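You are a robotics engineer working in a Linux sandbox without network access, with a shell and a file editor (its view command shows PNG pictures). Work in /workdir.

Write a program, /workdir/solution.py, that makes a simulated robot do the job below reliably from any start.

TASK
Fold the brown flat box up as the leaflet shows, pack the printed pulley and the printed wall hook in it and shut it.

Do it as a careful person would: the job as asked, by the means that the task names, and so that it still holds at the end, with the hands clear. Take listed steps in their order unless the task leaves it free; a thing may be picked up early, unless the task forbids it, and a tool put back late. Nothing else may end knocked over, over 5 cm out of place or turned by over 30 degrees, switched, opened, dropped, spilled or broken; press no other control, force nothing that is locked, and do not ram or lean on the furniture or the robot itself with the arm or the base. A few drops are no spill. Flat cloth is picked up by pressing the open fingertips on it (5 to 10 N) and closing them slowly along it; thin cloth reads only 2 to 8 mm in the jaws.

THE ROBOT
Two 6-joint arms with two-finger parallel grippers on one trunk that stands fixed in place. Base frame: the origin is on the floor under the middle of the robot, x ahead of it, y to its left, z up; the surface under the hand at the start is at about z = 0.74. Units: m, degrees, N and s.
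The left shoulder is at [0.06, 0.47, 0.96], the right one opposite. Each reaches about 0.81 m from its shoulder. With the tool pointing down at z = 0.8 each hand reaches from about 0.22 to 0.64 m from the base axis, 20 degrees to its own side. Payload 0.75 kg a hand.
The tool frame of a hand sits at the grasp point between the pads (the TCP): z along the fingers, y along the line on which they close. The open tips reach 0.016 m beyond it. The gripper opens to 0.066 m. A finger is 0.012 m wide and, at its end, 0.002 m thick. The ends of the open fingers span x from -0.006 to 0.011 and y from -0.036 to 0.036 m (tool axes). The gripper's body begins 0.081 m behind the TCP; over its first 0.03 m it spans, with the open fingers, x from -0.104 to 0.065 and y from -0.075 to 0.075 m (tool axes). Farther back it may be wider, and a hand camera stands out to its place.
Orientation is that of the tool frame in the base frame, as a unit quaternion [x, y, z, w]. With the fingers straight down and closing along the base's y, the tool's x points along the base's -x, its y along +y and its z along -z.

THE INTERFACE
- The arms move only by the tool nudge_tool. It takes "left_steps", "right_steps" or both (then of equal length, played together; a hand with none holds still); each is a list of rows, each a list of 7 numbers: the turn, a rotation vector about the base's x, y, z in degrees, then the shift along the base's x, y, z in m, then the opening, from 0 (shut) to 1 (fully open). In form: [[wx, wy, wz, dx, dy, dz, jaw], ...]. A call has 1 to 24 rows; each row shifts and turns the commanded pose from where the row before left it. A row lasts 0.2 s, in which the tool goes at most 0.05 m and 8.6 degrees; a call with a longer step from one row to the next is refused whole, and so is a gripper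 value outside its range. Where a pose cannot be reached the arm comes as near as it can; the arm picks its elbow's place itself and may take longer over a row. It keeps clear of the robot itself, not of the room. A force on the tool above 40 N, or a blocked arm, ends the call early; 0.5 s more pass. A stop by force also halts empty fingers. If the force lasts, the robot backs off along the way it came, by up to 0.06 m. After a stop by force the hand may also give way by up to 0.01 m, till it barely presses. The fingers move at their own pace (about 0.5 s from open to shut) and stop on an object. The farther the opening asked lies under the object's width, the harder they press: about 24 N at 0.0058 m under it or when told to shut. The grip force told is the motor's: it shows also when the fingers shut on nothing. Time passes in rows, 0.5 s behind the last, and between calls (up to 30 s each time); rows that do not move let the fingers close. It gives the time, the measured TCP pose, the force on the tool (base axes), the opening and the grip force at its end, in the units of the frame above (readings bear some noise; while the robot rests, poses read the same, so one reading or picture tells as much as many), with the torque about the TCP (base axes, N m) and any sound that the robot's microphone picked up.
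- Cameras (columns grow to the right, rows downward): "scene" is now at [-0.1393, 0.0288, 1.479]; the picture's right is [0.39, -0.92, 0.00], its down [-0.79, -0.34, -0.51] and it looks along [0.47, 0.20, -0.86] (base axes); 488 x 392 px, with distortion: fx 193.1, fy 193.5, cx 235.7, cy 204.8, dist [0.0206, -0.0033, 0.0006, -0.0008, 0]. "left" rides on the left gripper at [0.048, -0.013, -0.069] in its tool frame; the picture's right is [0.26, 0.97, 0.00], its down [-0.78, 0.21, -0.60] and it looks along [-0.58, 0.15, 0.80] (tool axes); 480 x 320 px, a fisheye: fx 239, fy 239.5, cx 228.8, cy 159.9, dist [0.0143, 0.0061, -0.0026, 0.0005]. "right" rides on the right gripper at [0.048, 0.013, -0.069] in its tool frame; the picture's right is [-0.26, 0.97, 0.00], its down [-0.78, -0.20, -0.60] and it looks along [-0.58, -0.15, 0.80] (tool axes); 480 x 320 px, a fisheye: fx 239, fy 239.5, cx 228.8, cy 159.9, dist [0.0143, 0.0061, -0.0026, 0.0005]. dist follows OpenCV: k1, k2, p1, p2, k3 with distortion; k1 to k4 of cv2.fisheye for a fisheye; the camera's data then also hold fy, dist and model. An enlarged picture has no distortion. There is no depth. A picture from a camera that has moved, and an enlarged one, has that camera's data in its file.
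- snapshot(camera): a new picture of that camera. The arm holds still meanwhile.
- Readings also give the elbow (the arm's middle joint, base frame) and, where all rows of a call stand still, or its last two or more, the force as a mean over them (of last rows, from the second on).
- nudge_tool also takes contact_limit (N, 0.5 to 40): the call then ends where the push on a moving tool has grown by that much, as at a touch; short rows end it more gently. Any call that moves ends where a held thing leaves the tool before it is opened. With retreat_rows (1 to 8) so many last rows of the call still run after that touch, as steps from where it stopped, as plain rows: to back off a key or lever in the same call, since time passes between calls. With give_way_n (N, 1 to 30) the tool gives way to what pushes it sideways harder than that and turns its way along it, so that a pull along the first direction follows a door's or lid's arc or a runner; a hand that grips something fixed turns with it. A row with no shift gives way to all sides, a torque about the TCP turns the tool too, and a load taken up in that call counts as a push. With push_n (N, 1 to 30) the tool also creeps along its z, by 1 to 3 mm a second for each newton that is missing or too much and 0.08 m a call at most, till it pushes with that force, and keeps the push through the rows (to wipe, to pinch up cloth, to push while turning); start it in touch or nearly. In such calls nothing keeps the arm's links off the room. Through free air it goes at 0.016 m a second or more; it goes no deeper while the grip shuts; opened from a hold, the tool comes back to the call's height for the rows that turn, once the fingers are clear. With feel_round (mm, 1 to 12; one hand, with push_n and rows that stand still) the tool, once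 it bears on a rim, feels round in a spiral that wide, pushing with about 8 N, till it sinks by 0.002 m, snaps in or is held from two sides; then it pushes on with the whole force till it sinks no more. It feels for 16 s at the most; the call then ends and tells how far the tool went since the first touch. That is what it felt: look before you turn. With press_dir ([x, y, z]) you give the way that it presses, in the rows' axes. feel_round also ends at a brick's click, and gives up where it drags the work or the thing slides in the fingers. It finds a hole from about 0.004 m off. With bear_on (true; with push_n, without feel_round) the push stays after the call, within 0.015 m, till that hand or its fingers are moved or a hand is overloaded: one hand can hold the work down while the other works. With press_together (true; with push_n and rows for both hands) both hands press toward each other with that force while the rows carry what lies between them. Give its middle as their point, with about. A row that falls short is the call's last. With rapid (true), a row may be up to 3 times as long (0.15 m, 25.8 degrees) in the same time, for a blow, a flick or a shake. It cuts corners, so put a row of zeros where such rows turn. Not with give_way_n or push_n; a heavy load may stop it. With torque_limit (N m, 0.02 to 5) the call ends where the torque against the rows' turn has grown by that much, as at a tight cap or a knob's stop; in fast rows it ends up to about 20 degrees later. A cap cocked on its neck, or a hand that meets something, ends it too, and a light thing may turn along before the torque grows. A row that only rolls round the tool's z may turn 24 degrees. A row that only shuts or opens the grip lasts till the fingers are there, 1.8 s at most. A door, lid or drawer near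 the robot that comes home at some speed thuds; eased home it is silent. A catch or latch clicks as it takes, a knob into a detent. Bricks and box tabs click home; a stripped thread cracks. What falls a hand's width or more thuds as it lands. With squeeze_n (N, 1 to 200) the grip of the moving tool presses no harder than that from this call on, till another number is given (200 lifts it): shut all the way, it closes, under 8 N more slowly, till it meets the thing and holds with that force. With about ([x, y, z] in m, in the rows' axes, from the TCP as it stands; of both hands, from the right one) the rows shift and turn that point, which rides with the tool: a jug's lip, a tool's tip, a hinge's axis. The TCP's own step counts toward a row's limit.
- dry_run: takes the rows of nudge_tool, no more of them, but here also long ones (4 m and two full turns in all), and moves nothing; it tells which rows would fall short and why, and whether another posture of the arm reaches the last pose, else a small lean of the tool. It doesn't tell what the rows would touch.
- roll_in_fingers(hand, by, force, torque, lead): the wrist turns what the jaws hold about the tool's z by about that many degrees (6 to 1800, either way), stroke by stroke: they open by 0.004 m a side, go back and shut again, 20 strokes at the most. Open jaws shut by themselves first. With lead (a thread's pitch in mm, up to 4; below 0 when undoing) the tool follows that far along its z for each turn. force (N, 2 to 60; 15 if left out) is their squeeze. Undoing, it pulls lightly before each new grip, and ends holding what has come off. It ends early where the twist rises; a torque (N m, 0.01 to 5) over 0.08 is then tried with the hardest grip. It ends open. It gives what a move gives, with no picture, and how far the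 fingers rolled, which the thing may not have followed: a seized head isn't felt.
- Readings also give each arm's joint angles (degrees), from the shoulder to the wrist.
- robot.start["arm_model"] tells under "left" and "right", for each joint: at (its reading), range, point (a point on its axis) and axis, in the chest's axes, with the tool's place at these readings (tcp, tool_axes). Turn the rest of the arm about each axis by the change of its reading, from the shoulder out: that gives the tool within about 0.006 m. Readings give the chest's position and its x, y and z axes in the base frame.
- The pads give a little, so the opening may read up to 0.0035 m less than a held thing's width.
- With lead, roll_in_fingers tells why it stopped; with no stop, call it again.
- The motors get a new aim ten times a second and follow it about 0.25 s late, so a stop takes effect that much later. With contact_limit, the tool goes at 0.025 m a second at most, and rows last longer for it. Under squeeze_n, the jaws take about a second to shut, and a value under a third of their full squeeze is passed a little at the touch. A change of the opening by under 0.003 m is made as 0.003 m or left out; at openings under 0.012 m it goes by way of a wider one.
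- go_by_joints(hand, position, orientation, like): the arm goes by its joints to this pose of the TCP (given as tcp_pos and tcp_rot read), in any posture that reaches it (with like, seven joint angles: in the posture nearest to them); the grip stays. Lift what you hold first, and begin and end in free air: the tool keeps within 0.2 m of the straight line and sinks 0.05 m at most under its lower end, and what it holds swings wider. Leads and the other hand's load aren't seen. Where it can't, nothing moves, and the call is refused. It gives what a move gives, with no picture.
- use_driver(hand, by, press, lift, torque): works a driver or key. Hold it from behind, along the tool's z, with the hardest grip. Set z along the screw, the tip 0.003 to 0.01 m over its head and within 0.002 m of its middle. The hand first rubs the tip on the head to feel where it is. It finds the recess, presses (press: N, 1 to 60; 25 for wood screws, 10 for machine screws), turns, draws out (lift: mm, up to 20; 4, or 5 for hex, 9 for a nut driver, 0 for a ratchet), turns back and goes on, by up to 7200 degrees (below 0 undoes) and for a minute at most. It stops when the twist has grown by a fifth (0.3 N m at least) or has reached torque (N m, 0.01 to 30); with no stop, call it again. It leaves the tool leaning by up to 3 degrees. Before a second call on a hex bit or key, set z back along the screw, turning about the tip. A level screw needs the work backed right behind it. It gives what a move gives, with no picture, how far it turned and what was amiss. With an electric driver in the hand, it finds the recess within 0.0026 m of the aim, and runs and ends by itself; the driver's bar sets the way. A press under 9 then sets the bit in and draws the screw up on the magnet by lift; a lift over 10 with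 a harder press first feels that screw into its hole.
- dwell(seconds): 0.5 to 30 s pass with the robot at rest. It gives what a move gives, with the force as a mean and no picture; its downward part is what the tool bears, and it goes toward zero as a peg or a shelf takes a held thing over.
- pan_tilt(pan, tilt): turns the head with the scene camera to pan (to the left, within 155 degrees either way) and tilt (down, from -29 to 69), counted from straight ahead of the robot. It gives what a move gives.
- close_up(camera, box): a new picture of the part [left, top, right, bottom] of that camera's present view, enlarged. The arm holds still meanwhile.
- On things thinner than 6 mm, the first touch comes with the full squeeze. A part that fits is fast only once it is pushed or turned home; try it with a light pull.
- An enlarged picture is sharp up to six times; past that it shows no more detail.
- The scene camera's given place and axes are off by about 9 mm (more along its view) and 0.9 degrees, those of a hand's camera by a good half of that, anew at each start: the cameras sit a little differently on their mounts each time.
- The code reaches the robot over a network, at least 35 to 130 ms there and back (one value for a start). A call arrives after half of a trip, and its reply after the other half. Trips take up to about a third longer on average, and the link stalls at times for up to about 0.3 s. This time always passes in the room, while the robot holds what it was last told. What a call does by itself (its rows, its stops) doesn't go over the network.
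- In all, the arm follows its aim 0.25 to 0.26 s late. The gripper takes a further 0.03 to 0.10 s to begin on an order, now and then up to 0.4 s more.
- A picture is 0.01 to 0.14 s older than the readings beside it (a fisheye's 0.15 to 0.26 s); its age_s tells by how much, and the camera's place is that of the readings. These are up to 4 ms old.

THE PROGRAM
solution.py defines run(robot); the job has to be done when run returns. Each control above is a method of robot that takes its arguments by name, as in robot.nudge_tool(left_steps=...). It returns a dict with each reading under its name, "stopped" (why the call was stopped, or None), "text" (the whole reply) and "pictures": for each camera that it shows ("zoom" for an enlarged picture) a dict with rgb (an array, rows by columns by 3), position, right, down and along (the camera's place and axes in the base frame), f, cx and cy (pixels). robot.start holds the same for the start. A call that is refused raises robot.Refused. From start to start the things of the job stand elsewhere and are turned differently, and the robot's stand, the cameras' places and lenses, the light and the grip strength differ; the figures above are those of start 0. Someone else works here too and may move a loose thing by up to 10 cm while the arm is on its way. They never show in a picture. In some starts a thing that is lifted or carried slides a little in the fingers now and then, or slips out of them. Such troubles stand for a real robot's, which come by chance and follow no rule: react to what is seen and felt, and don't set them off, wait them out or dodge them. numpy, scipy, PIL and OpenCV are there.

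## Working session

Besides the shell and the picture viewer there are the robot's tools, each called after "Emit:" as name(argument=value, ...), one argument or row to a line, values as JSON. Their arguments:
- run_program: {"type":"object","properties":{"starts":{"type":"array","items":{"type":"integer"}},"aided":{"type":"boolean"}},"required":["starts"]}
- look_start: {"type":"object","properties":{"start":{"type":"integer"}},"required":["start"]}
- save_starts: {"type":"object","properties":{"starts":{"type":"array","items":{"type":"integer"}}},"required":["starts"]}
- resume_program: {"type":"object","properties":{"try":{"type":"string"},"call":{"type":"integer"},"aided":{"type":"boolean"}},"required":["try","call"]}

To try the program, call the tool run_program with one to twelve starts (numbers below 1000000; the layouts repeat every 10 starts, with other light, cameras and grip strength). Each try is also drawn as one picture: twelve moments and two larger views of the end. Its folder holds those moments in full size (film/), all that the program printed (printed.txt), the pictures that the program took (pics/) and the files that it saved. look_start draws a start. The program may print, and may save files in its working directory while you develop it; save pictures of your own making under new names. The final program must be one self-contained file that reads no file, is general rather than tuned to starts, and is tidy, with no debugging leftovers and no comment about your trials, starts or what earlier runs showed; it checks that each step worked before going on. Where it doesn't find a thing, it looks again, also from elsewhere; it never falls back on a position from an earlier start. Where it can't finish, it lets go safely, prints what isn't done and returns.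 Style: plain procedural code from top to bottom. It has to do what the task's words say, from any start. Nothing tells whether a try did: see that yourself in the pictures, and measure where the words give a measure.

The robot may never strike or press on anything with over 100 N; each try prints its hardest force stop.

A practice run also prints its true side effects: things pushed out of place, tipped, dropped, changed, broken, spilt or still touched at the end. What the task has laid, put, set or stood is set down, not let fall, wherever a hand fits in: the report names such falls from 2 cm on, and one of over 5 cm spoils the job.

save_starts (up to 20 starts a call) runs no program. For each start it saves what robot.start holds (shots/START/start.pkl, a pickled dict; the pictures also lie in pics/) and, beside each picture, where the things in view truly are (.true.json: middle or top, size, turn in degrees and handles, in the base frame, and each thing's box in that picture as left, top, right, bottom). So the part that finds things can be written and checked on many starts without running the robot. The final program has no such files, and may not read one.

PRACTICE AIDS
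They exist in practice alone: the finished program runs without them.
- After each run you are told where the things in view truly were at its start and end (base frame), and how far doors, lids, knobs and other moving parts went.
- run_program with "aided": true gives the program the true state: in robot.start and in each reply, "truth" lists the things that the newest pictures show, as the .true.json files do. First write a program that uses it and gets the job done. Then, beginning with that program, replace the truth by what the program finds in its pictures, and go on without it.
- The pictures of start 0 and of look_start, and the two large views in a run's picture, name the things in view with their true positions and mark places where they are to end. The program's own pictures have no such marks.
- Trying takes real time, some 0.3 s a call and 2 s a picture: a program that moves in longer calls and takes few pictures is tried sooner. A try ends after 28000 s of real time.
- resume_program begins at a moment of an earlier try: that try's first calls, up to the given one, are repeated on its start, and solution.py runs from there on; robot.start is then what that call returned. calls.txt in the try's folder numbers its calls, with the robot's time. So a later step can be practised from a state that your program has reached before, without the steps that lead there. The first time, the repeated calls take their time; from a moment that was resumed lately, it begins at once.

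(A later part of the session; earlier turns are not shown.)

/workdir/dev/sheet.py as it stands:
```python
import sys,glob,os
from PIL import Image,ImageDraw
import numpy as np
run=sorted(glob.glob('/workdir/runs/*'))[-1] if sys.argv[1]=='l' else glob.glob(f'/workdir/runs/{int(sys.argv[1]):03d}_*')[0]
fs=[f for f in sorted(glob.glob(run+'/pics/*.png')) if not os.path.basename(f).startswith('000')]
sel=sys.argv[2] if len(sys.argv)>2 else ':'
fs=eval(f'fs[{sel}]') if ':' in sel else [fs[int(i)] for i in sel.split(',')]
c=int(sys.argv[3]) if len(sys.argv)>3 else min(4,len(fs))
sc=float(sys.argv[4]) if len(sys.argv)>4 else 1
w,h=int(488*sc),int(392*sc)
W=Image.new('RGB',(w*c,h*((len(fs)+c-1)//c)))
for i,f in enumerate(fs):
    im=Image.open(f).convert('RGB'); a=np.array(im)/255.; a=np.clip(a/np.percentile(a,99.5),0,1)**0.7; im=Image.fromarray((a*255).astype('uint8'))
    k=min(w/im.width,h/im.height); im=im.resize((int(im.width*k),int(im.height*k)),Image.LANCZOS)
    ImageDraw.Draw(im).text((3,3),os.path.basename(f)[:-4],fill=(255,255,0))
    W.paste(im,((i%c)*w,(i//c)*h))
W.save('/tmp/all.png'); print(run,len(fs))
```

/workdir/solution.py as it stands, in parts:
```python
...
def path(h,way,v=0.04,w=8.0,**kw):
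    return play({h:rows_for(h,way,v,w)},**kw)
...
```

```bash
cd /workdir; mkdir -p src; cat > src/a_kin.py <<'EOF'
import cv2
import numpy as np
from scipy.optimize import least_squares
from scipy.spatial.transform import Rotation

HANDS = ('left', 'right')
TABLE = 0.74
UP = np.array([0.0, 0.0, 1.0])

# What the program knows at the moment: readings, commands, calibration, the box's pose and folds.
S = {}


class Failed(Exception):
    """A step that could not be done."""


# ---------------------------------------------------------------- geometry and arm kinematics

SHOULDER = {'left': np.array([0.06, 0.47, 0.96]), 'right': np.array([0.06, -0.47, 0.96])}
TOOL_LENGTH = 0.1997
TOOL_IN_WRIST = np.array([[0.0, 0, 1], [0, 1, 0], [-1, 0, 0]])
JOINT_LOW = np.array([-170, -100, 17, -170, 8, -171])
JOINT_HIGH = np.array([170, 68.5, 170, 170, 122, 171])


def unit(v):
    v = np.asarray(v, float)
    return v / np.linalg.norm(v)


def turn(degrees):
    return Rotation.from_rotvec(np.asarray(degrees, float), degrees=True).as_matrix()


def turn_of(R):
    return Rotation.from_matrix(R).as_rotvec(degrees=True)


def rx(a):
    c, s = np.cos(np.radians(a)), np.sin(np.radians(a))
    return np.array([[1, 0, 0], [0, c, -s], [0, s, c]])


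def ry(a):
    c, s = np.cos(np.radians(a)), np.sin(np.radians(a))
    return np.array([[c, 0, s], [0, 1, 0], [-s, 0, c]])


def rz(a):
    c, s = np.cos(np.radians(a)), np.sin(np.radians(a))
    return np.array([[c, -s, 0], [s, c, 0], [0, 0, 1]])


def heading(v):
    return np.degrees(np.arctan2(v[1], v[0]))


def tool(azimuth, tilt, roll=0.0):
    """Tool axes: fingers tilted from straight down toward the azimuth, rolled about themselves."""
    return rz(azimuth) @ ry(-tilt) @ np.diag([-1.0, 1, -1]) @ rz(roll)


def forward(hand, q):
    base = rz(q[0])
    forearm = base @ ry(q[1] + q[2] - 90)
    wrist = SHOULDER[hand] + base @ ry(q[1]) @ [0.06, 0, 0.3] + 0.3 * forearm[:, 0]
    R = forearm @ rx(q[3]) @ ry(q[4]) @ rx(q[5]) @ TOOL_IN_WRIST
    return wrist + TOOL_LENGTH * R[:, 2], R


def inverse(hand, p, R):
    w = p - TOOL_LENGTH * R[:, 2] - SHOULDER[hand]
    upper, offset = np.hypot(0.3, 0.06), np.degrees(np.arctan2(0.06, 0.3))
    bend = np.arccos(np.clip((w @ w - upper ** 2 - 0.09) / (0.6 * upper), -1, 1))
    lean = np.arctan2(np.hypot(w[0], w[1]), w[2]) - np.arctan2(0.3 * np.sin(bend), upper + 0.3 * np.cos(bend))
    q = [heading(w), np.degrees(lean) - offset, np.degrees(bend) + offset]
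    M = (rz(q[0]) @ ry(q[1] + q[2] - 90)).T @ R @ TOOL_IN_WRIST.T
    wrist = [np.arctan2(M[1, 0], -M[2, 0]), np.arccos(np.clip(M[0, 0], -1, 1)), np.arctan2(M[0, 1], M[0, 2])]
    return np.array([*q, *np.degrees(wrist)])


def joint_margin(q):
    return min((q - JOINT_LOW).min(), (JOINT_HIGH - q).min())


EOF
cat > src/b_move.py <<'EOF'
# ---------------------------------------------------------------- moving the arms

# The joints stick within a band around their aim and sag a little (degrees); the commands lead by that much.
BAND = np.array([0.22, 1.42, 0.66, 0.42, 0.45, 0.40])
SAG = np.array([0, -1.15, -0.25, 0, -0.1, 0])
OPENING = 0.066
TIP = np.array([0.0025, 0.0, 0.015])


def note(reply):
    if 'clock' in reply:
        S['reading'] = reply
    return reply


def read_pose(hand):
    r = S['reading']
    return np.array(r[hand + '_tcp_pos']), Rotation.from_quat(r[hand + '_tcp_rot']).as_matrix()


def read_joints(hand):
    return inverse(hand, *read_pose(hand))


def true_pose(hand):
    return forward(hand, read_joints(hand) + S['zero'][hand])


def aimed_pose(hand):
    return forward(hand, S['aim'][hand] + S['zero'][hand])


def gap(hand):
    return S['reading'][hand + '_finger_gap']


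def restart_from_reading(hand):
    S['aim'][hand] = read_joints(hand)
    S['way'][hand] = np.zeros(6)
    S['command'][hand] = forward(hand, S['aim'][hand] + SAG)


def learn_command(hand, gain=0.7):
    """After a move through free air, the readings tell where the command really stands."""
    p, R = S['command'][hand]
    p1, R1 = forward(hand, read_joints(hand) + SAG + BAND * S['way'][hand])
    S['command'][hand] = (p + gain * (p1 - p), turn(gain * turn_of(R1 @ R.T)) @ R)


def joints_for(hand, p, R):
    return inverse(hand, p, R) - S['zero'][hand]


def play(tracks, rest=0, **options):
    """Run {hand: [(joints, jaw), ...]}; returns the text of the replies. Raises Failed at a force stop."""
    length = max(len(t) for t in tracks.values()) + rest
    rows = {hand: [] for hand in tracks}
    for i in range(length):
        steps = {}
        for hand, track in tracks.items():
            q, jaw = track[min(i, len(track) - 1)]
            S['way'][hand] = np.clip(S['way'][hand] + (q - S['aim'][hand]) / 0.08, -1, 1)
            p, R = forward(hand, q + SAG + BAND * S['way'][hand])
            p0, R0 = S['command'][hand]
            steps[hand] = np.r_[turn_of(R @ R0.T), p - p0]
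            S['aim'][hand], S['command'][hand], S['jaw'][hand] = q, (p, R), jaw
        n = 1 + int(max(max(np.linalg.norm(s[:3]) / 8.55, np.linalg.norm(s[3:]) / 0.0499) for s in steps.values()))
        for hand, step in steps.items():
            rows[hand] += [[float(v) for v in (*(step / n), S['jaw'][hand])]] * n
    text = ''
    for i in range(0, len(next(iter(rows.values()))), 24):
        reply = note(S['robot'].nudge_tool(**{hand + '_steps': r[i:i + 24] for hand, r in rows.items()}, **options))
        text += reply['text']
        if reply['stopped']:
            for hand in tracks:
                restart_from_reading(hand)
            raise Failed('a move was stopped: ' + str(reply['stopped']))
    return text


def joint_track(hand, q, jaw=None, speed=0.035):
    q0 = S['aim'][hand]
    (p0, R0), (p1, R1) = forward(hand, q0), forward(hand, q)
    n = 1 + int(max(np.linalg.norm(p1 - p0) / speed, np.linalg.norm(turn_of(R1 @ R0.T)) / 7.5, np.abs(q - q0).max() / 9))
    return [(q0 + (q - q0) * (i + 1) / n, S['jaw'][hand] if jaw is None else jaw) for i in range(n)]


def swing(targets, jaw=None, rest=2):
    """Move through free air by the joints: {hand: joints}."""
    play({hand: joint_track(hand, q, jaw) for hand, q in targets.items()}, rest=rest)
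    for hand in targets:
        learn_command(hand)


def line_track(hand, poses, speed=0.02, spin=6.0, point=TIP):
    """Straight lines of a point of the tool through [(place, axes, jaw), ...]; None keeps what was."""
    p0, R0 = aimed_pose(hand)
    p0, jaw, track = p0 + R0 @ point, S['jaw'][hand], []
    for p, R, *more in poses:
        p, R = p0 if p is None else np.asarray(p, float), R0 if R is None else R
        jaw = more[0] if more else jaw
        spun = turn_of(R @ R0.T)
        n = 1 + int(max(np.linalg.norm(p - p0) / speed, np.linalg.norm(spun) / spin))
        for t in np.arange(1, n + 1) / n:
            Rt = turn(t * spun) @ R0
            track.append((joints_for(hand, p0 + t * (p - p0) - Rt @ point, Rt), jaw))
        p0, R0 = p, R
    return track


def line(hand, poses, speed=0.02, point=TIP, rest=0, free=False, **options):
    text = play({hand: line_track(hand, poses, speed, point=point)}, rest=rest, **options)
    if free:
        learn_command(hand)
    return text


def tip_at(hand, point=TIP):
    p, R = true_pose(hand)
    return p + R @ point


def park_joints(hand):
    side = 1 if hand == 'left' else -1
    return inverse(hand, np.array([0.40, 0.40 * side, 1.02]), tool(0, 10))


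EOF
cat > src/c_model.py <<'EOF'
# ---------------------------------------------------------------- the box as hinged panels
# Box frame: origin under the middle of the bottom, X toward the far side wall, Y toward the front wall, Z up.

def blank_panels():
    """name: (parent, a point of the crease, its axis, outline), all in the flat blank."""
    def mirrored(half):
        return half + [(-x, y) for x, y in half[::-1]]

    panels = {
        'bottom': (None, None, None, mirrored([(.0815, -.0767), (.0815, .0767)])),
        'front': ('bottom', (0, .0767), (1, 0), mirrored([(.082, .0767), (.082, .125)])),
        'top': ('front', (0, .125), (1, 0), mirrored([(.0785, .125), (.0785, .1316)])),
        'inner': ('top', (0, .1316), (1, 0),
                  mirrored([(.0785, .1316), (.0757, .178), (.062, .178), (.060, .181), (.029, .181), (.027, .178)])),
        'back': ('bottom', (0, -.0767), (-1, 0), mirrored([(.0805, -.1247), (.0805, -.0767)])),
        'lid': ('back', (0, -.1247), (-1, 0), mirrored([(.077, -.2676), (.077, -.1247)])),
        'flap': ('lid', (0, -.2676), (-1, 0), mirrored([(.060, -.308), (.0715, -.2676)]))}
    side = [(.0815, -.0735), (.129, -.0735), (.129, .0735), (.0815, .0735)]
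    front_ear = [(.084, .0735), (.127, .0735), (.127, .1135), (.117, .1333), (.084, .1333)]
    back_ear = [(.084, -.129), (.117, -.129), (.127, -.109), (.127, -.0735), (.084, -.0735)]
    wing = [(.077, -.2615), (.116, -.246), (.116, -.1755), (.109, -.161), (.101, -.149), (.092, -.139),
            (.084, -.1335), (.077, -.1315)]
    for where, s in (('far', 1), ('near', -1)):
        for name, parent, point, axis, outline in (
                ('side', 'bottom', (s * .0815, 0), (0, -s), side),
                ('front ear', where + ' side', (0, .0735), (1, 0), front_ear),
                ('back ear', where + ' side', (0, -.0735), (-1, 0), back_ear),
                ('wing', 'lid', (s * .077, 0), (0, -s), wing)):
            panels[where + ' ' + name] = (parent, point, axis, [(s * x, y) for x, y in outline][::s])
    return panels


PANELS = blank_panels()
THICK = 0.003


def cut_edges(step=0.005):
    """Points (x, y, outward nx, ny) along each panel's share of the blank's outline."""
    outlines = {name: np.array(panel[3], 'float32') for name, panel in PANELS.items()}
    edges = {}
    for name, outline in outlines.items():
        points = []
        for a, b in zip(outline, np.roll(outline, -1, 0)):
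            along = unit(b - a)
            out = np.array([along[1], -along[0]])
            n = int(np.linalg.norm(b - a) / step)
            for i in range(n):
                p = a + (b - a) * (i + 0.5) / n
                beyond = tuple(float(v) for v in 1000 * (p + 0.005 * out))
                if all(cv2.pointPolygonTest(1000 * o, beyond, False) < 0 for o in outlines.values()):
                    points.append([*p, *out])
        edges[name] = np.array(points).reshape(-1, 4)
    return edges


CUT_EDGES = cut_edges()


def panel_frames(folds):
    """For each panel the turn and shift that take it from the flat blank to where these folds put it."""
    frames = {'bottom': (np.eye(3), np.zeros(3))}
    for name, (parent, point, axis, _) in PANELS.items():
        if parent:
            R = turn(np.array([*axis, 0.0]) * folds.get(name, 0))
            c = np.array([*point, THICK / 2])
            A, a = frames[parent]
            frames[name] = (A @ R, A @ (c - R @ c) + a)
    return frames


def from_box(points, pose=None):
    x, y, yaw = S['box'] if pose is None else pose
    return np.asarray(points, float) @ rz(yaw).T + [x, y, TABLE]


def to_box(points):
    x, y, yaw = S['box']
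    return (np.asarray(points, float) - [x, y, TABLE]) @ rz(yaw)


def box_tool(azimuth, tilt, roll=0.0):
    return tool(S['box'][2] + azimuth, tilt, roll)


EOF
cat > src/d_see.py <<'EOF'
# ---------------------------------------------------------------- cameras

def camera_axes(pic):
    return np.column_stack([pic['right'], pic['down'], pic['along']])


def placed(pic, position, axes):
    return dict(pic, position=position, right=axes[:, 0], down=axes[:, 1], along=axes[:, 2])


def nudged(pic, x):
    """The picture with its camera shifted by x[:3] (mm) and turned by x[3:] (degrees)."""
    return placed(pic, pic['position'] + np.asarray(x[:3]) / 1000, turn(x[3:]) @ camera_axes(pic))


def on_hand(pic, zero, mount):
    """A hand camera's picture, placed by the joints' zeros and the mount's error."""
    hand, (p0, R0) = pic['hand'], pic['read']
    p, R = forward(hand, inverse(hand, p0, R0) + zero)
    return placed(pic, p + R @ (R0.T @ (pic['told'][0] - p0) + mount[:3] / 1000), R @ turn(mount[3:]) @ R0.T @ pic['told'][1])


def corrected(pic):
    if 'hand' in pic:
        return on_hand(pic, S['zero'][pic['hand']], S['mount'][pic['hand']])
    return nudged(placed(pic, *pic['told']), S['mount']['scene'])


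def take(camera, box=None):
    """A picture, or an enlarged part of one, with its camera where the calibration puts it."""
    if box is None:
        pic = note(S['robot'].snapshot(camera=camera))['pictures'][camera]
    else:
        pic = note(S['robot'].close_up(camera=camera, box=[int(round(v)) for v in box]))['pictures']['zoom']
    pic = dict(pic, told=(np.array(pic['position']), camera_axes(pic)))
    if camera in HANDS:
        pic.update(hand=camera, read=read_pose(camera))
    return corrected(pic)


def close_look(centre, half):
    """The scene camera's enlarged view of what lies within about `half` of a point."""
    scene = corrected(S['scene'])
    u, v = project(scene, centre)[0]
    k = half * scene['f'] / ((centre - scene['position']) @ scene['along'])
    height, width = scene['rgb'].shape[:2]
    wide = k * width / height
    u, v = np.clip(u, wide, width - wide), np.clip(v, k, height - k)
    return take('scene', [u - wide, v - k, u + wide, v + k])


def project(pic, points):
    x, y, z = ((np.atleast_2d(points) - pic['position']) @ camera_axes(pic)).T
    k = pic.get('dist')
    if pic.get('model') == 'fisheye':
        r = np.hypot(x, y) + 1e-12
        t = np.arctan2(r, z)
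        s = t * (1 + k[0] * t ** 2 + k[1] * t ** 4 + k[2] * t ** 6 + k[3] * t ** 8) / r
        a, b = x * s, y * s
    else:
        z = np.maximum(z, 1e-4)
        a, b = x / z, y / z
        if k is not None:
            r2 = a * a + b * b
            s = 1 + k[0] * r2 + k[1] * r2 ** 2 + k[4] * r2 ** 3
            a, b = (a * s + 2 * k[2] * a * b + k[3] * (r2 + 2 * a * a),
                    b * s + k[2] * (r2 + 2 * b * b) + 2 * k[3] * a * b)
    return np.column_stack([pic['cx'] + pic['f'] * a, pic['cy'] + pic.get('fy', pic['f']) * b])


def sample(image, uv):
    uv = np.clip(uv, -1e4, 1e4).astype('float32')
    return cv2.remap(image, uv[..., 0], uv[..., 1], cv2.INTER_LINEAR, borderValue=(np.nan,) * 4)


def top_view(pic, xs, ys, z):
    """The picture's colours on a level grid (rows along x, columns along y)."""
    X, Y = np.meshgrid(xs, ys, indexing='ij')
    uv = project(pic, np.column_stack([X.ravel(), Y.ravel(), np.full(X.size, z)]))
    return sample(pic['rgb'].astype('float32'), uv.reshape(*X.shape, 2))


def brownness(pic):
    if 'brown' not in pic:
        rgb = cv2.GaussianBlur(pic['rgb'].astype('float32'), (0, 0), 0.8)
        brown = rgb[..., 0] - rgb[..., 2]
        if 'hand' in pic:
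            dark = (rgb.sum(2) < 0.3 * np.percentile(rgb.sum(2), 80)).astype('uint8')
            dark = cv2.dilate(cv2.morphologyEx(dark, cv2.MORPH_OPEN, np.ones((7, 7))), np.ones((5, 5)))
            brown[dark > 0] = np.nan
        pic['brown'] = brown
    return pic['brown']


def flat_outline(names):
    """Points on the upper cut edges of these flat panels, and points just outside them (box frame)."""
    e = np.vstack([CUT_EDGES[n] for n in names])
    points = np.column_stack([e[:, :2], np.full(len(e), THICK)])
    return points, np.column_stack([e[:, 2:], np.zeros(len(e))])


def find_outline(pic, points, outward, reach):
    """Where the card's colour ends, within `reach` pixels across each outline point: pixels, normals, found."""
    brown = brownness(pic)
    uv = project(pic, points)
    along = project(pic, points + 0.001 * np.cross(UP, outward)) - uv
    normal = np.column_stack([along[:, 1], -along[:, 0]])
    normal /= np.linalg.norm(normal, axis=1)[:, None] + 1e-9
    normal *= np.sign(((project(pic, points + 0.001 * outward) - uv) * normal).sum(1))[:, None]
    s = np.arange(-reach - 2, reach + 2.01, 0.5)
    profile = sample(brown, uv[:, None] + s[None, :, None] * normal[:, None])
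    fall, s = np.nan_to_num(profile[:, :-6] - profile[:, 6:]), s[3:-3]
    i = np.clip((fall * (1 - 0.3 * np.abs(s) / reach)).argmax(1), 1, len(s) - 2)
    a, b, c = (fall[np.arange(len(uv)), i + d] for d in (-1, 0, 1))
    offset = s[i] + 0.5 * np.clip(0.5 * (a - c) / np.minimum(a - 2 * b + c, -1e-6), -1, 1)
    found = (b > 0.25 * (np.nanpercentile(brown, 90) - np.nanpercentile(brown, 10))) & (b >= a) & (b >= c)
    return uv + offset[:, None] * normal, normal, found


def outline_errors(pic, points, match):
    pixels, normal, found = match
    return ((project(pic, points[found]) - pixels[found]) * normal[found]).sum(1)


def fit_flat(pics, names, pose, reaches):
    """The box's pose that lays these flat panels' outline on the pictures, and how many points agree."""
    points, outward = flat_outline(names)
    scale = np.array([0.001, 0.001, 0.3])
    pose = np.array(pose, float)
    for reach in reaches:
        matches = [find_outline(pic, from_box(points, pose), outward @ rz(pose[2]).T, reach) for pic in pics]

        def errors(x):
            world = from_box(points, pose + x * scale)
            return np.concatenate([outline_errors(pic, world, m) for pic, m in zip(pics, matches)] + [0.05 * x])

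        fit = least_squares(errors, np.zeros(3), loss='cauchy', f_scale=max(reach / 5, 0.7))
        pose += fit.x * scale
    return pose, int((np.abs(fit.fun[:-3]) < 1.5).sum())


def search_blank(scene):
    """The flat blank's rough pose: where its shape best covers brown and is ringed by something else."""
    cell = 0.005
    xs, ys = np.arange(-0.1, 1.05, cell), np.arange(-0.85, 0.85, cell)
    r, g, b = np.nan_to_num(top_view(scene, xs, ys, TABLE)).transpose(2, 0, 1)
    warmth = (r - b) / (r + g + b + 30)
    low, high = np.percentile(warmth[70:150, 100:240], [20, 92])
    card = (np.clip((warmth - low) / (high - low), 0, 1) * (g < r) * (g > b)).astype('float32')
    best = (-1, None)
    for yaw in range(-180, 180, 4):
        shape = np.zeros((141, 141), 'uint8')
        for panel in PANELS.values():
            corners = np.array(panel[3]) @ rz(yaw)[:2, :2].T / cell + 70
            cv2.fillPoly(shape, [np.round(corners[:, ::-1]).astype('int32')], 1)
        ring = cv2.dilate(shape, np.ones((7, 7))) - shape
        score = cv2.matchTemplate(card, (shape / shape.sum() - ring / ring.sum()).astype('float32'), cv2.TM_CCORR)
        i, j = np.unravel_index(score.argmax(), score.shape)
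        if score[i, j] > best[0]:
            best = (score[i, j], (xs[i + 70], ys[j + 70], yaw))
    return best


def locate_blank():
    for pan, tilt in ((None, None), (-15, 55), (15, 45)):
        if pan is not None:
            note(S['robot'].pan_tilt(pan=pan, tilt=tilt))
        S['scene'] = take('scene')
        score, pose = search_blank(S['scene'])
        if score > 0.3:
            pic = close_look(from_box([0, -0.06, 0], pose), 0.24)
            S['box'], agree = fit_flat([pic], PANELS, pose, (14, 8, 4))
            if agree > 100:
                return pic
    raise Failed('the flat box was not found')


def fit_camera(pic, points, outward, reaches):
    """The outline's pixels in a picture whose camera may stand well off its told place."""
    x = np.zeros(6)
    for reach in reaches:
        match = find_outline(nudged(pic, x), points, outward, reach)
        x = least_squares(lambda x: np.r_[outline_errors(nudged(pic, x), points, match), x / [15, 15, 15, 4, 4, 4] * reach / 6],
                          x, loss='cauchy', f_scale=max(reach / 5, 0.5)).x
    pixels, normal, found = match
    found[found] = np.abs(outline_errors(nudged(pic, x), points, match)) < 0.8
    return pixels, normal, found


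def calibration_views(hand):
    """Joint angles from which a hand's camera sees the blank, with the wrist turned in different ways."""
    side = 1 if hand == 'left' else -1
    centre = from_box([0, -0.05, 0])
    views = []
    for roll, tilt, lean, height in ((0, 35, 0, 0.23), (-60, 25, 30, 0.17), (-110, 30, -10, 0.21), (-40, 10, -40, 0.15),
                                     (30, 40, -35, 0.14), (100, 30, 15, 0.20), (70, 15, 45, 0.15), (0, 45, 35, 0.17)):
        bearing = heading(centre - SHOULDER[hand])
        R = tool(bearing + side * lean, tilt, side * roll)
        sight = R @ unit([-0.4, 0, 0.9])
        p = centre + sight * (height + 0.07) / min(sight[2], -0.75) - R @ [0.048, 0, -0.069]
        p[2] = TABLE + height
        p[0] = np.clip(p[0], 0.30 + 0.1 * R[0, 2], 0.52)
        for _ in range(40):
            q = joints_for(hand, p, R)
            if q[1] < 60 and q[2] > 35:
                break
            p[:2] -= 0.01 * unit((p - SHOULDER[hand])[:2])
        if joint_margin(q) > 5:
            views.append(q)
    return views


def adjust_cameras(shots):
    """Fit joint zeros, camera mounts and the blank's poses to all outlines: shots of (picture, match, pose number)."""
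    points, _ = flat_outline(PANELS)
    poses = np.array(S['blank poses'])
    spread = np.r_[np.tile([0.8, 0.8, 0.8, 2.5, 2.5, 4, 4, 4, 4, 0.4, 0.4, 0.4], 2), 7, 7, 9, 0.7, 0.7, 0.7]

    def unpack(x):
        for i, hand in enumerate(HANDS):
            S['zero'][hand], S['mount'][hand] = x[12 * i:12 * i + 6], x[12 * i + 6:12 * i + 12]
        S['mount']['scene'] = x[24:30]
        return poses + x[30:].reshape(-1, 3) * [0.001, 0.001, 0.3]

    def errors(x):
        world = [from_box(points, pose) for pose in unpack(x)]
        return np.concatenate([outline_errors(corrected(pic), world[k], match)[::2] / 1.5 for pic, match, k in shots]
                              + [x[:30] / spread, x[30:] / 30])

    start = np.r_[S['zero']['left'], S['mount']['left'], S['zero']['right'], S['mount']['right'], S['mount']['scene'],
                  np.zeros(poses.size)]
    fit = least_squares(errors, start, loss='soft_l1', x_scale='jac', max_nfev=25)
    S['blank poses'] = list(unpack(fit.x))
    return [np.sqrt(np.mean(outline_errors(corrected(pic), from_box(points, S['blank poses'][k]), match) ** 2))
            for pic, match, k in shots]


def calibrate():
    """Use the flat blank as a target to find the joints' zeros and where the three cameras really sit."""
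    points, outward = flat_outline(PANELS)
    for _ in range(4):
        before = locate_blank()
        pose = S['box'].copy()
        pics = [before]
        for hand in HANDS:
            for q in calibration_views(hand):
                swing({hand: q}, jaw=1, rest=3)
                pics.append(take(hand))
            swing({hand: park_joints(hand)})
        pics.append(locate_blank())
        if np.all(np.abs(S['box'] - pose) < [0.002, 0.002, 0.5]):
            break
    else:
        raise Failed('the flat box did not lie still')
    S['blank poses'] = [pose]
    for reaches in ((40, 25, 14, 7, 3), (8, 4, 2)):
        pose = S['blank poses'][0]
        shots = [(pic, fit_camera(corrected(pic), from_box(points, pose), outward @ rz(pose[2]).T,
                                  reaches if 'hand' in pic else (6, 3)), 0) for pic in pics]
        shots = [shot for shot in shots if shot[1][2].sum() > 50]
        errors = adjust_cameras(shots)
    S['box'] = S['blank poses'][0]
    S['dbg'] = (pics, [s[1][2].sum() for s in shots], errors)
    for hand in HANDS:
        if sum(e < 2 and shot[0].get('hand') == hand for e, shot in zip(errors, shots)) < 4:
            raise Failed('the %s hand camera could not be calibrated' % hand)


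def begin(robot):
    S.clear()
    S.update(robot=robot, reading=robot.start, aim={}, way={}, command={}, jaw=dict.fromkeys(HANDS, 1.0), folds={},
             zero={hand: np.zeros(6) for hand in HANDS}, mount={camera: np.zeros(6) for camera in (*HANDS, 'scene')})
    for hand in HANDS:
        restart_from_reading(hand)
    swing({hand: park_joints(hand) for hand in HANDS})
    note(robot.pan_tilt(pan=0, tilt=52))


EOF
cat > dev/dbg.py <<'EOF'

# ======== development aids
import builtins, pickle, glob, time
np.set_printoptions(precision=4,suppress=True,linewidth=200)
D={'n':0,'truth':{}}
def print(*a,**k):
    with open('log.txt','a') as f: builtins.print(*a,file=f,**k)
_note=note
def note(r):
    D['n']+=1
    for t in r.get('truth',[]): D['truth'][t['name'].replace('brown flat box ','')]=t
    if 'clock' in r:
        extra=[l for l in r['text'].split('\n') if not l.startswith(('clock','left_','right_','chest','head pan','left joints allow','right joints allow'))]
        if extra: print('   !',D['n'],extra)
    return _note(r)
SHORT={'right side':'sN','left side':'sF','right front ear':'fN','left front ear':'fF','right back ear':'bN','left back ear':'bF','front wall':'F','wall top':'T','inner wall':'I','back wall':'B','lid':'L','right lid wing':'wN','left lid wing':'wF','lid flap':'P'}
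def fm(v,k=1,d=0): return '['+' '.join(f'{x*k:.{d}f}' for x in v)+']'
def truebox():
    b=D['truth']['brown flat box']; return np.array([*b['centre'][:2],(b['yaw'])%360-180])
def tstate(ang=None):
    T=D['truth']; b=T.get('brown flat box')
    if not b: return ''
    return ' '.join(['box',fm(to_box(b['centre']),1000),f"{truebox()[2]-S['box'][2]:.0f}/{b['tilt']}"]+[f"{s}={T[n]['now']:.0f}" for n,s in SHORT.items() if n in T and (s in ang.split() if ang else abs(T[n]['now'])>1.5)])
def show(h,tag='',ang=None,point=TIP):
    p,R=aimed_pose(h); t=tip_at(h,point)
    print(D['n'],tag,h[0],'tip',fm(to_box(t),1000),'err',fm(to_box(t)-to_box(p+R@point),1000),'F',fm(np.array(S['reading'][h+'_force'])@rz(S['box'][2])),tstate(ang))
def save(tag):
    pickle.dump(({k:v for k,v in S.items() if k not in('robot','dbg')},D),open(f'state_{tag}.pkl','wb')); print('SAVED',tag,'call',D['n'])
def load(robot,run,tag):
    st=open('/workdir/dev/start.txt').read().strip() if False else '*'
    a,b=pickle.load(open(glob.glob(f'/workdir/runs/{run}*/state_{tag}.pkl')[0],'rb')); S.update(a); D.update(b); S['robot']=robot
bp=lambda *p: from_box(p)
def look(X=0,Y=0,half=0.14): return close_look(bp(X,Y,0.03),half)
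EOF
cat > dev/mk.sh <<'EOF'
#!/bin/bash
cd /workdir; cat src/*.py dev/dbg.py - > solution.py
EOF
cat > dev/off.py <<'EOF'
import sys,json,glob
exec(''.join(open(f).read() for f in sorted(glob.glob('/workdir/src/*.py')))+open('/workdir/dev/dbg.py').read())
from PIL import Image
print=builtins.print
def getpic(f):
    p=json.load(open(f[:-4]+'.json')); p={k:(np.array(v) if isinstance(v,list) else v) for k,v in p.items()}
    p['rgb']=np.array(Image.open(f).convert('RGB')); return p
def bright(a):
    a=a/255.; return np.ascontiguousarray((np.clip(a/np.percentile(a,99.5),0,1)**0.7*255).astype('uint8'))
def sheet(ims,c=4,f='/tmp/all.png'):
    h=max(i.shape[0] for i in ims); w=max(i.shape[1] for i in ims); W=np.zeros((h*((len(ims)+c-1)//c),w*min(c,len(ims)),3),'uint8')
    for k,i in enumerate(ims): W[k//c*h:k//c*h+i.shape[0],k%c*w:k%c*w+i.shape[1]]=i
    Image.fromarray(W).save(f)
EOF
python3 - <<'EOF'
import sys; sys.path.insert(0,'/workdir/dev')
from off import *
for i in range(10):
    s=pickle.load(open(f'/workdir/shots/{i}/start.pkl','rb')); t=time.time()
    b=[t for t in json.load(open(f'/workdir/shots/{i}/pics/000_scene.true.json'))['things'] if t['name']=='brown flat box'][0]
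    sc,p=search_blank(s['pictures']['scene']); print(i,round(sc,2),np.round(p,3),b['centre'],b['yaw']%360-180,round(time.time()-t,2),end=' ')
    S['box']=np.array(p); S['zero']={h:np.zeros(6) for h in HANDS}; print([len(calibration_views(h)) for h in HANDS])
for h in HANDS:
    for q in calibration_views(h): print(q.round(0),forward(h,q)[0])
EOF
dev/mk.sh <<'EOF'
def run(robot):
    t=time.time()
    begin(robot); calibrate()
    print(S['zero'],S['mount'],S['box'],time.time()-t); print(S['dbg'][1],np.round(S['dbg'][2],2)); print(tstate())
    pickle.dump(S['dbg'][0],open('pics.pkl','wb'))
    save('cal')
EOF
```

```text
0 0.62 [  0.435   0.03  -28.   ] [0.435, 0.032, 0.741] -29.0 0.16 [8, 8]
1 0.76 [  0.49   0.07 -16.  ] [0.481, 0.074, 0.741] -15.0 0.15 [8, 8]
2 0.49 [ 0.51 -0.1   8.  ] [0.472, -0.099, 0.741] 9.0 0.15 [8, 8]
3 0.69 [ 0.455 -0.085 -4.   ] [0.462, -0.088, 0.741] -7.0 0.15 [8, 8]
4 0.82 [  0.475   0.04  -12.   ] [0.482, 0.033, 0.741] -11.0 0.15 [8, 8]
5 0.47 [  0.485  -0.05  -16.   ] [0.454, -0.07, 0.741] -19.0 0.15 [8, 8]
6 0.73 [ 0.43  -0.025 -8.   ] [0.434, 0.014, 0.741] -10.0 0.15 [8, 8]
7 0.82 [  0.48    0.045 -16.   ] [0.483, 0.05, 0.742] -16.0 0.15 [8, 8]
8 0.75 [  0.495   0.1   -20.   ] [0.479, 0.077, 0.741] -18.0 0.15 [8, 8]
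9 0.46 [ 0.445 -0.05  16.   ] [0.421, -0.054, 0.741] 15.0 0.15 [8, 8]
[-51.  -0. 115.  -4.  30.   7.] [0.333  0.1179 0.97  ]
[ -70.   54.   36.   18.   73. -107.] [ 0.3383 -0.107   0.91  ]
[ -60.   30.   72.   -3.   48. -104.] [ 0.3494 -0.0507  0.95  ]
[-51.  51.  43.  -7.  80.   5.] [ 0.4162 -0.0064  0.89  ]
[-33.  40.  74. -44.  51. 111.] [0.4914 0.0657 0.88  ]
[-52.  27.  79.   8.  44.  84.] [0.4341 0.0313 0.94  ]
[-59.  53.  38.  12.  79.  19.] [ 0.4064 -0.034   0.89  ]
[-69.  32.  84.  51.  43. -81.] [ 0.3665 -0.0245  0.91  ]
[ 30. -19. 135.  15.  31. -23.] [ 0.3419 -0.278   0.97  ]
[ 63.  22.  93. -25.  51. 123.] [ 0.3412 -0.0585  0.91  ]
[ 50.   4. 113.   2.  34. 106.] [ 0.342  -0.1218  0.95  ]
[38. 22. 93.  8. 58. -9.] [ 0.4132 -0.1658  0.89  ]
[  12.   18.  112.   55.   46. -134.] [ 0.4569 -0.265   0.88  ]
[ 38.   1. 118. -10.  32. -83.] [ 0.4079 -0.2196  0.94  ]
[ 49.  21.  97. -14.  54. -12.] [ 0.3943 -0.1499  0.89  ]
[ 62.  14. 115. -63.  40. 100.] [ 0.37   -0.1281  0.91  ]
```

Emit:
run_program(
  starts=[6,13],
  aided=true,
)

```text
start 6: the program ran to its end; ended at 65 s after 40 calls; force stops 0; side effects: none; picture: runs/011_start6/film.png
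truly, at the start (base frame, m): brown flat box middle [0.434, 0.014, 0.741], turned 170.0 degrees; printed pulley middle [0.653, 0.134, 0.749], turned 99.0 degrees; brown flat box inside top [0.434, 0.012, 0.743], turned 170.0 degrees; printed wall hook middle [0.566, -0.216, 0.749], turned -100.0 degrees; brown flat box lid middle [0.4, -0.18, 0.741], turned to 0.0 degrees (shut 90.0, open 0.0); brown flat box lid flap middle [0.384, -0.269, 0.741], turned to 0.0 degrees (shut 90.0, open 0.0); brown flat box right lid wing middle [0.306, -0.166, 0.741], turned to 0.0 degrees (shut 90.0, open 0.0); planet gear middle [0.385, 0.695, 0.752], turned 101.0 degrees; brown flat box left lid wing middle [0.494, -0.199, 0.741], turned to 0.0 degrees (shut 90.0, open 0.0); brown flat box back wall middle [0.417, -0.086, 0.741], turned to -0.0 degrees (shut 90.0, open 0.0); planet gear middle [0.41, 0.772, 0.752], turned 112.0 degrees; brown flat box right back ear middle [0.313, -0.067, 0.741], turned to 0.0 degrees (shut 90.0, open 0.0); brown flat box left back ear middle [0.521, -0.103, 0.741], turned to 0.0 degrees (shut 90.0, open 0.0); sun gear middle [0.385, 0.535, 0.769], turned -83.0 degrees; brown flat box right side middle [0.33, 0.032, 0.741], turned to -0.0 degrees (shut 90.0, open 0.0); ring gear middle [0.56, 0.715, 0.748], turned -90.0 degrees
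truly, at the end (base frame, m): brown flat box middle [0.434, 0.014, 0.741], turned 170.0 degrees; printed pulley middle [0.653, 0.134, 0.749], turned 99.0 degrees; brown flat box inside top [0.434, 0.012, 0.743], turned 170.0 degrees; printed wall hook middle [0.566, -0.216, 0.749], turned -100.0 degrees; folded teal t-shirt middle [0.392, -0.515, 0.771], turned -89.0 degrees; gear crank middle [0.445, 0.372, 0.754], turned -90.0 degrees; folded teal t-shirt middle [0.395, -0.511, 0.75], turned -91.0 degrees; sun gear middle [0.385, 0.535, 0.769], turned -83.0 degrees; brown flat box lid flap middle [0.384, -0.269, 0.741], turned to 0.0 degrees (shut 90.0, open 0.0); three-armed bridge middle [0.588, 0.365, 0.746], turned -90.0 degrees; gear set base middle [0.535, 0.54, 0.763], turned -90.0 degrees; brown flat box lid middle [0.4, -0.18, 0.741], turned to 0.0 degrees (shut 90.0, open 0.0); brown flat box left lid wing middle [0.494, -0.199, 0.741], turned to 0.0 degrees (shut 90.0, open 0.0); brown flat box inner wall middle [0.461, 0.166, 0.741], turned to 0.0 degrees (shut 90.0, open 0.0); brown flat box right lid wing middle [0.306, -0.166, 0.741], turned to 0.0 degrees (shut 90.0, open 0.0); brown flat box wall top middle [0.456, 0.14, 0.741], turned to -0.0 degrees (shut 90.0, open 0.0)
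truly, parts that move: brown flat box lid turns from 90 (shut) to 0 (open) degrees: 0 at the start, 0 to 0 on the way, 0 at the end; brown flat box lid flap turns from 90 (shut) to 0 (open) degrees: 0 at the start, 0 to 0 on the way, 0 at the end; brown flat box right lid wing turns from 90 (shut) to 0 (open) degrees: 0 at the start, 0 to 0 on the way, 0 at the end; brown flat box left lid wing turns from 90 (shut) to 0 (open) degrees: 0 at the start, 0 to 0 on the way, 0 at the end; brown flat box back wall turns from 90 (shut) to 0 (open) degrees: -0 at the start, -0 to -0 on the way, -0 at the end; brown flat box right back ear turns from 90 (shut) to 0 (open) degrees: 0 at the start, 0 to 0 on the way, 0 at the end; brown flat box left back ear turns from 90 (shut) to 0 (open) degrees: 0 at the start, 0 to 0 on the way, 0 at the end; brown flat box right side turns from 90 (shut) to 0 (open) degrees: -0 at the start, -0 to -0 on the way, -0 at the end

start 13: the program ran to its end; ended at 65 s after 40 calls; force stops 0; side effects: none; picture: runs/011_start13/film.png
truly, at the start (base frame, m): brown flat box middle [0.462, -0.088, 0.741], turned 173.0 degrees; printed pulley middle [0.556, 0.155, 0.749], turned 78.0 degrees; brown flat box inside top [0.462, -0.089, 0.743], turned 173.0 degrees; printed wall hook middle [0.621, -0.204, 0.749], turned -94.0 degrees; planet gear middle [0.385, 0.695, 0.752], turned 101.0 degrees; planet gear middle [0.41, 0.772, 0.752], turned 112.0 degrees; brown flat box right lid wing middle [0.342, -0.273, 0.741], turned to 0.0 degrees (shut 90.0, open 0.0); brown flat box lid middle [0.437, -0.282, 0.741], turned to 0.0 degrees (shut 90.0, open 0.0); brown flat box back wall middle [0.449, -0.188, 0.741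], turned to -0.0 degrees (shut 90.0, open 0.0); brown flat box right back ear middle [0.345, -0.174, 0.741], turned to 0.0 degrees (shut 90.0, open 0.0); sun gear middle [0.385, 0.535, 0.769], turned -83.0 degrees; brown flat box lid flap middle [0.426, -0.373, 0.741], turned to 0.0 degrees (shut 90.0, open 0.0); brown flat box left lid wing middle [0.532, -0.297, 0.741], turned to 0.0 degrees (shut 90.0, open 0.0); brown flat box right side middle [0.357, -0.074, 0.741], turned to -0.0 degrees (shut 90.0, open 0.0); brown flat box left back ear middle [0.554, -0.2, 0.741], turned to 0.0 degrees (shut 90.0, open 0.0); ring gear middle [0.56, 0.715, 0.748], turned -90.0 degrees
truly, at the end (base frame, m): brown flat box middle [0.462, -0.088, 0.741], turned 173.0 degrees; printed pulley middle [0.556, 0.155, 0.749], turned 78.0 degrees; brown flat box inside top [0.462, -0.089, 0.743], turned 173.0 degrees; printed wall hook middle [0.621, -0.204, 0.749], turned -94.0 degrees; folded teal t-shirt middle [0.392, -0.515, 0.771], turned -89.0 degrees; gear crank middle [0.445, 0.372, 0.754], turned -90.0 degrees; brown flat box lid flap middle [0.426, -0.373, 0.741], turned to 0.0 degrees (shut 90.0, open 0.0); folded teal t-shirt middle [0.395, -0.511, 0.75], turned -91.0 degrees; sun gear middle [0.385, 0.535, 0.769], turned -83.0 degrees; brown flat box lid middle [0.437, -0.282, 0.741], turned to 0.0 degrees (shut 90.0, open 0.0); brown flat box right lid wing middle [0.342, -0.273, 0.741], turned to 0.0 degrees (shut 90.0, open 0.0); brown flat box left lid wing middle [0.532, -0.297, 0.741], turned to 0.0 degrees (shut 90.0, open 0.0); three-armed bridge middle [0.588, 0.365, 0.746], turned -90.0 degrees; gear set base middle [0.535, 0.54, 0.763], turned -90.0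 degrees; brown flat box back wall middle [0.449, -0.188, 0.741], turned to -0.0 degrees (shut 90.0, open 0.0); brown flat box right back ear middle [0.345, -0.174, 0.741], turned to 0.0 degrees (shut 90.0, open 0.0)
truly, parts that move: brown flat box right lid wing turns from 90 (shut) to 0 (open) degrees: 0 at the start, 0 to 0 on the way, 0 at the end; brown flat box lid turns from 90 (shut) to 0 (open) degrees: 0 at the start, 0 to 0 on the way, 0 at the end; brown flat box back wall turns from 90 (shut) to 0 (open) degrees: -0 at the start, -0 to -0 on the way, -0 at the end; brown flat box right back ear turns from 90 (shut) to 0 (open) degrees: 0 at the start, 0 to 0 on the way, 0 at the end; brown flat box lid flap turns from 90 (shut) to 0 (open) degrees: 0 at the start, 0 to 0 on the way, 0 at the end; brown flat box left lid wing turns from 90 (shut) to 0 (open) degrees: 0 at the start, 0 to 0 on the way, 0 at the end; brown flat box right side turns from 90 (shut) to 0 (open) degrees: -0 at the start, -0 to -0 on the way, -0 at the end; brown flat box left back ear turns from 90 (shut) to 0 (open) degrees: 0 at the start, 0 to 0 on the way, 0 at the end
```

```bash
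cd /workdir; cat runs/011*/log.txt | cut -c1-500; python3 dev/sheet.py l 2:18 6 0.62
```

```text
{'left': array([ 0.4614,  0.0997,  0.0415,  0.0115, -0.0981,  0.6713]), 'right': array([ 1.4673, -0.1084,  0.0817, -2.4518, -2.6864,  6.0606])} {'left': array([-6.6682, -0.0877,  4.6845,  0.0971, -0.096 ,  0.0163]), 'right': array([-4.9503,  4.8304,  0.3518, -0.0837, -1.0212,  0.0071]), 'scene': array([-6.6062, -3.9649,  9.0834, -0.1525,  0.9574, -0.1172])} [ 0.4659 -0.0847 -6.7442] 39.15262460708618
[np.int64(168), np.int64(146), np.int64(103), np.int64(97), np.int64(92), np.int64(88), np.int64(84), np.int64(66), np.int64(75), np.int64(121), np.int64(79), np.int64(96), np.int64(88), np.int64(123), np.int64(138), np.int64(105), np.int64(99), np.int64(166)] [0.19 0.3  0.36 0.31 0.34 0.23 0.28 0.27 0.29 0.22 0.28 0.2  0.32 0.27 0.18 0.18 0.45 0.2 ]
box [-3 -4 1] -0/0
SAVED cal call 40
{'left': array([-0.544 ,  0.2582,  0.0936,  1.4065,  0.0045,  0.4073]), 'right': array([ 0.3432, -0.3755,  0.6032, -1.3734,  0.3684, -1.0583])} {'left': array([ 2.3399, -5.8072, -2.4936, -0.6911,  0.0297,  0.0258]), 'right': array([ 0.4707, -3.268 , -0.8349,  0.1316, -0.0011,  0.0109]), 'scene': array([ 5.1953,  7.9038, 18.7055,  1.5365,  0.7367,  0.9854])} [  0.4316   0.0126 -10.203 ] 39.25049686431885
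[np.int64(186), np.int64(139), np.int64(132), np.int64(116), np.int64(101), np.int64(119), np.int64(114), np.int64(98), np.int64(115), np.int64(146), np.int64(92), np.int64(120), np.int64(113), np.int64(136), np.int64(130), np.int64(106), np.int64(101), np.int64(189)] [0.23 0.25 0.28 0.32 0.34 0.21 0.26 0.16 0.28 0.25 0.23 0.16 0.16 0.28 0.17 0.23 0.34 0.24]
box [2 2 1] 0/0
SAVED cal call 40
/workdir/runs/011_start6 16
```

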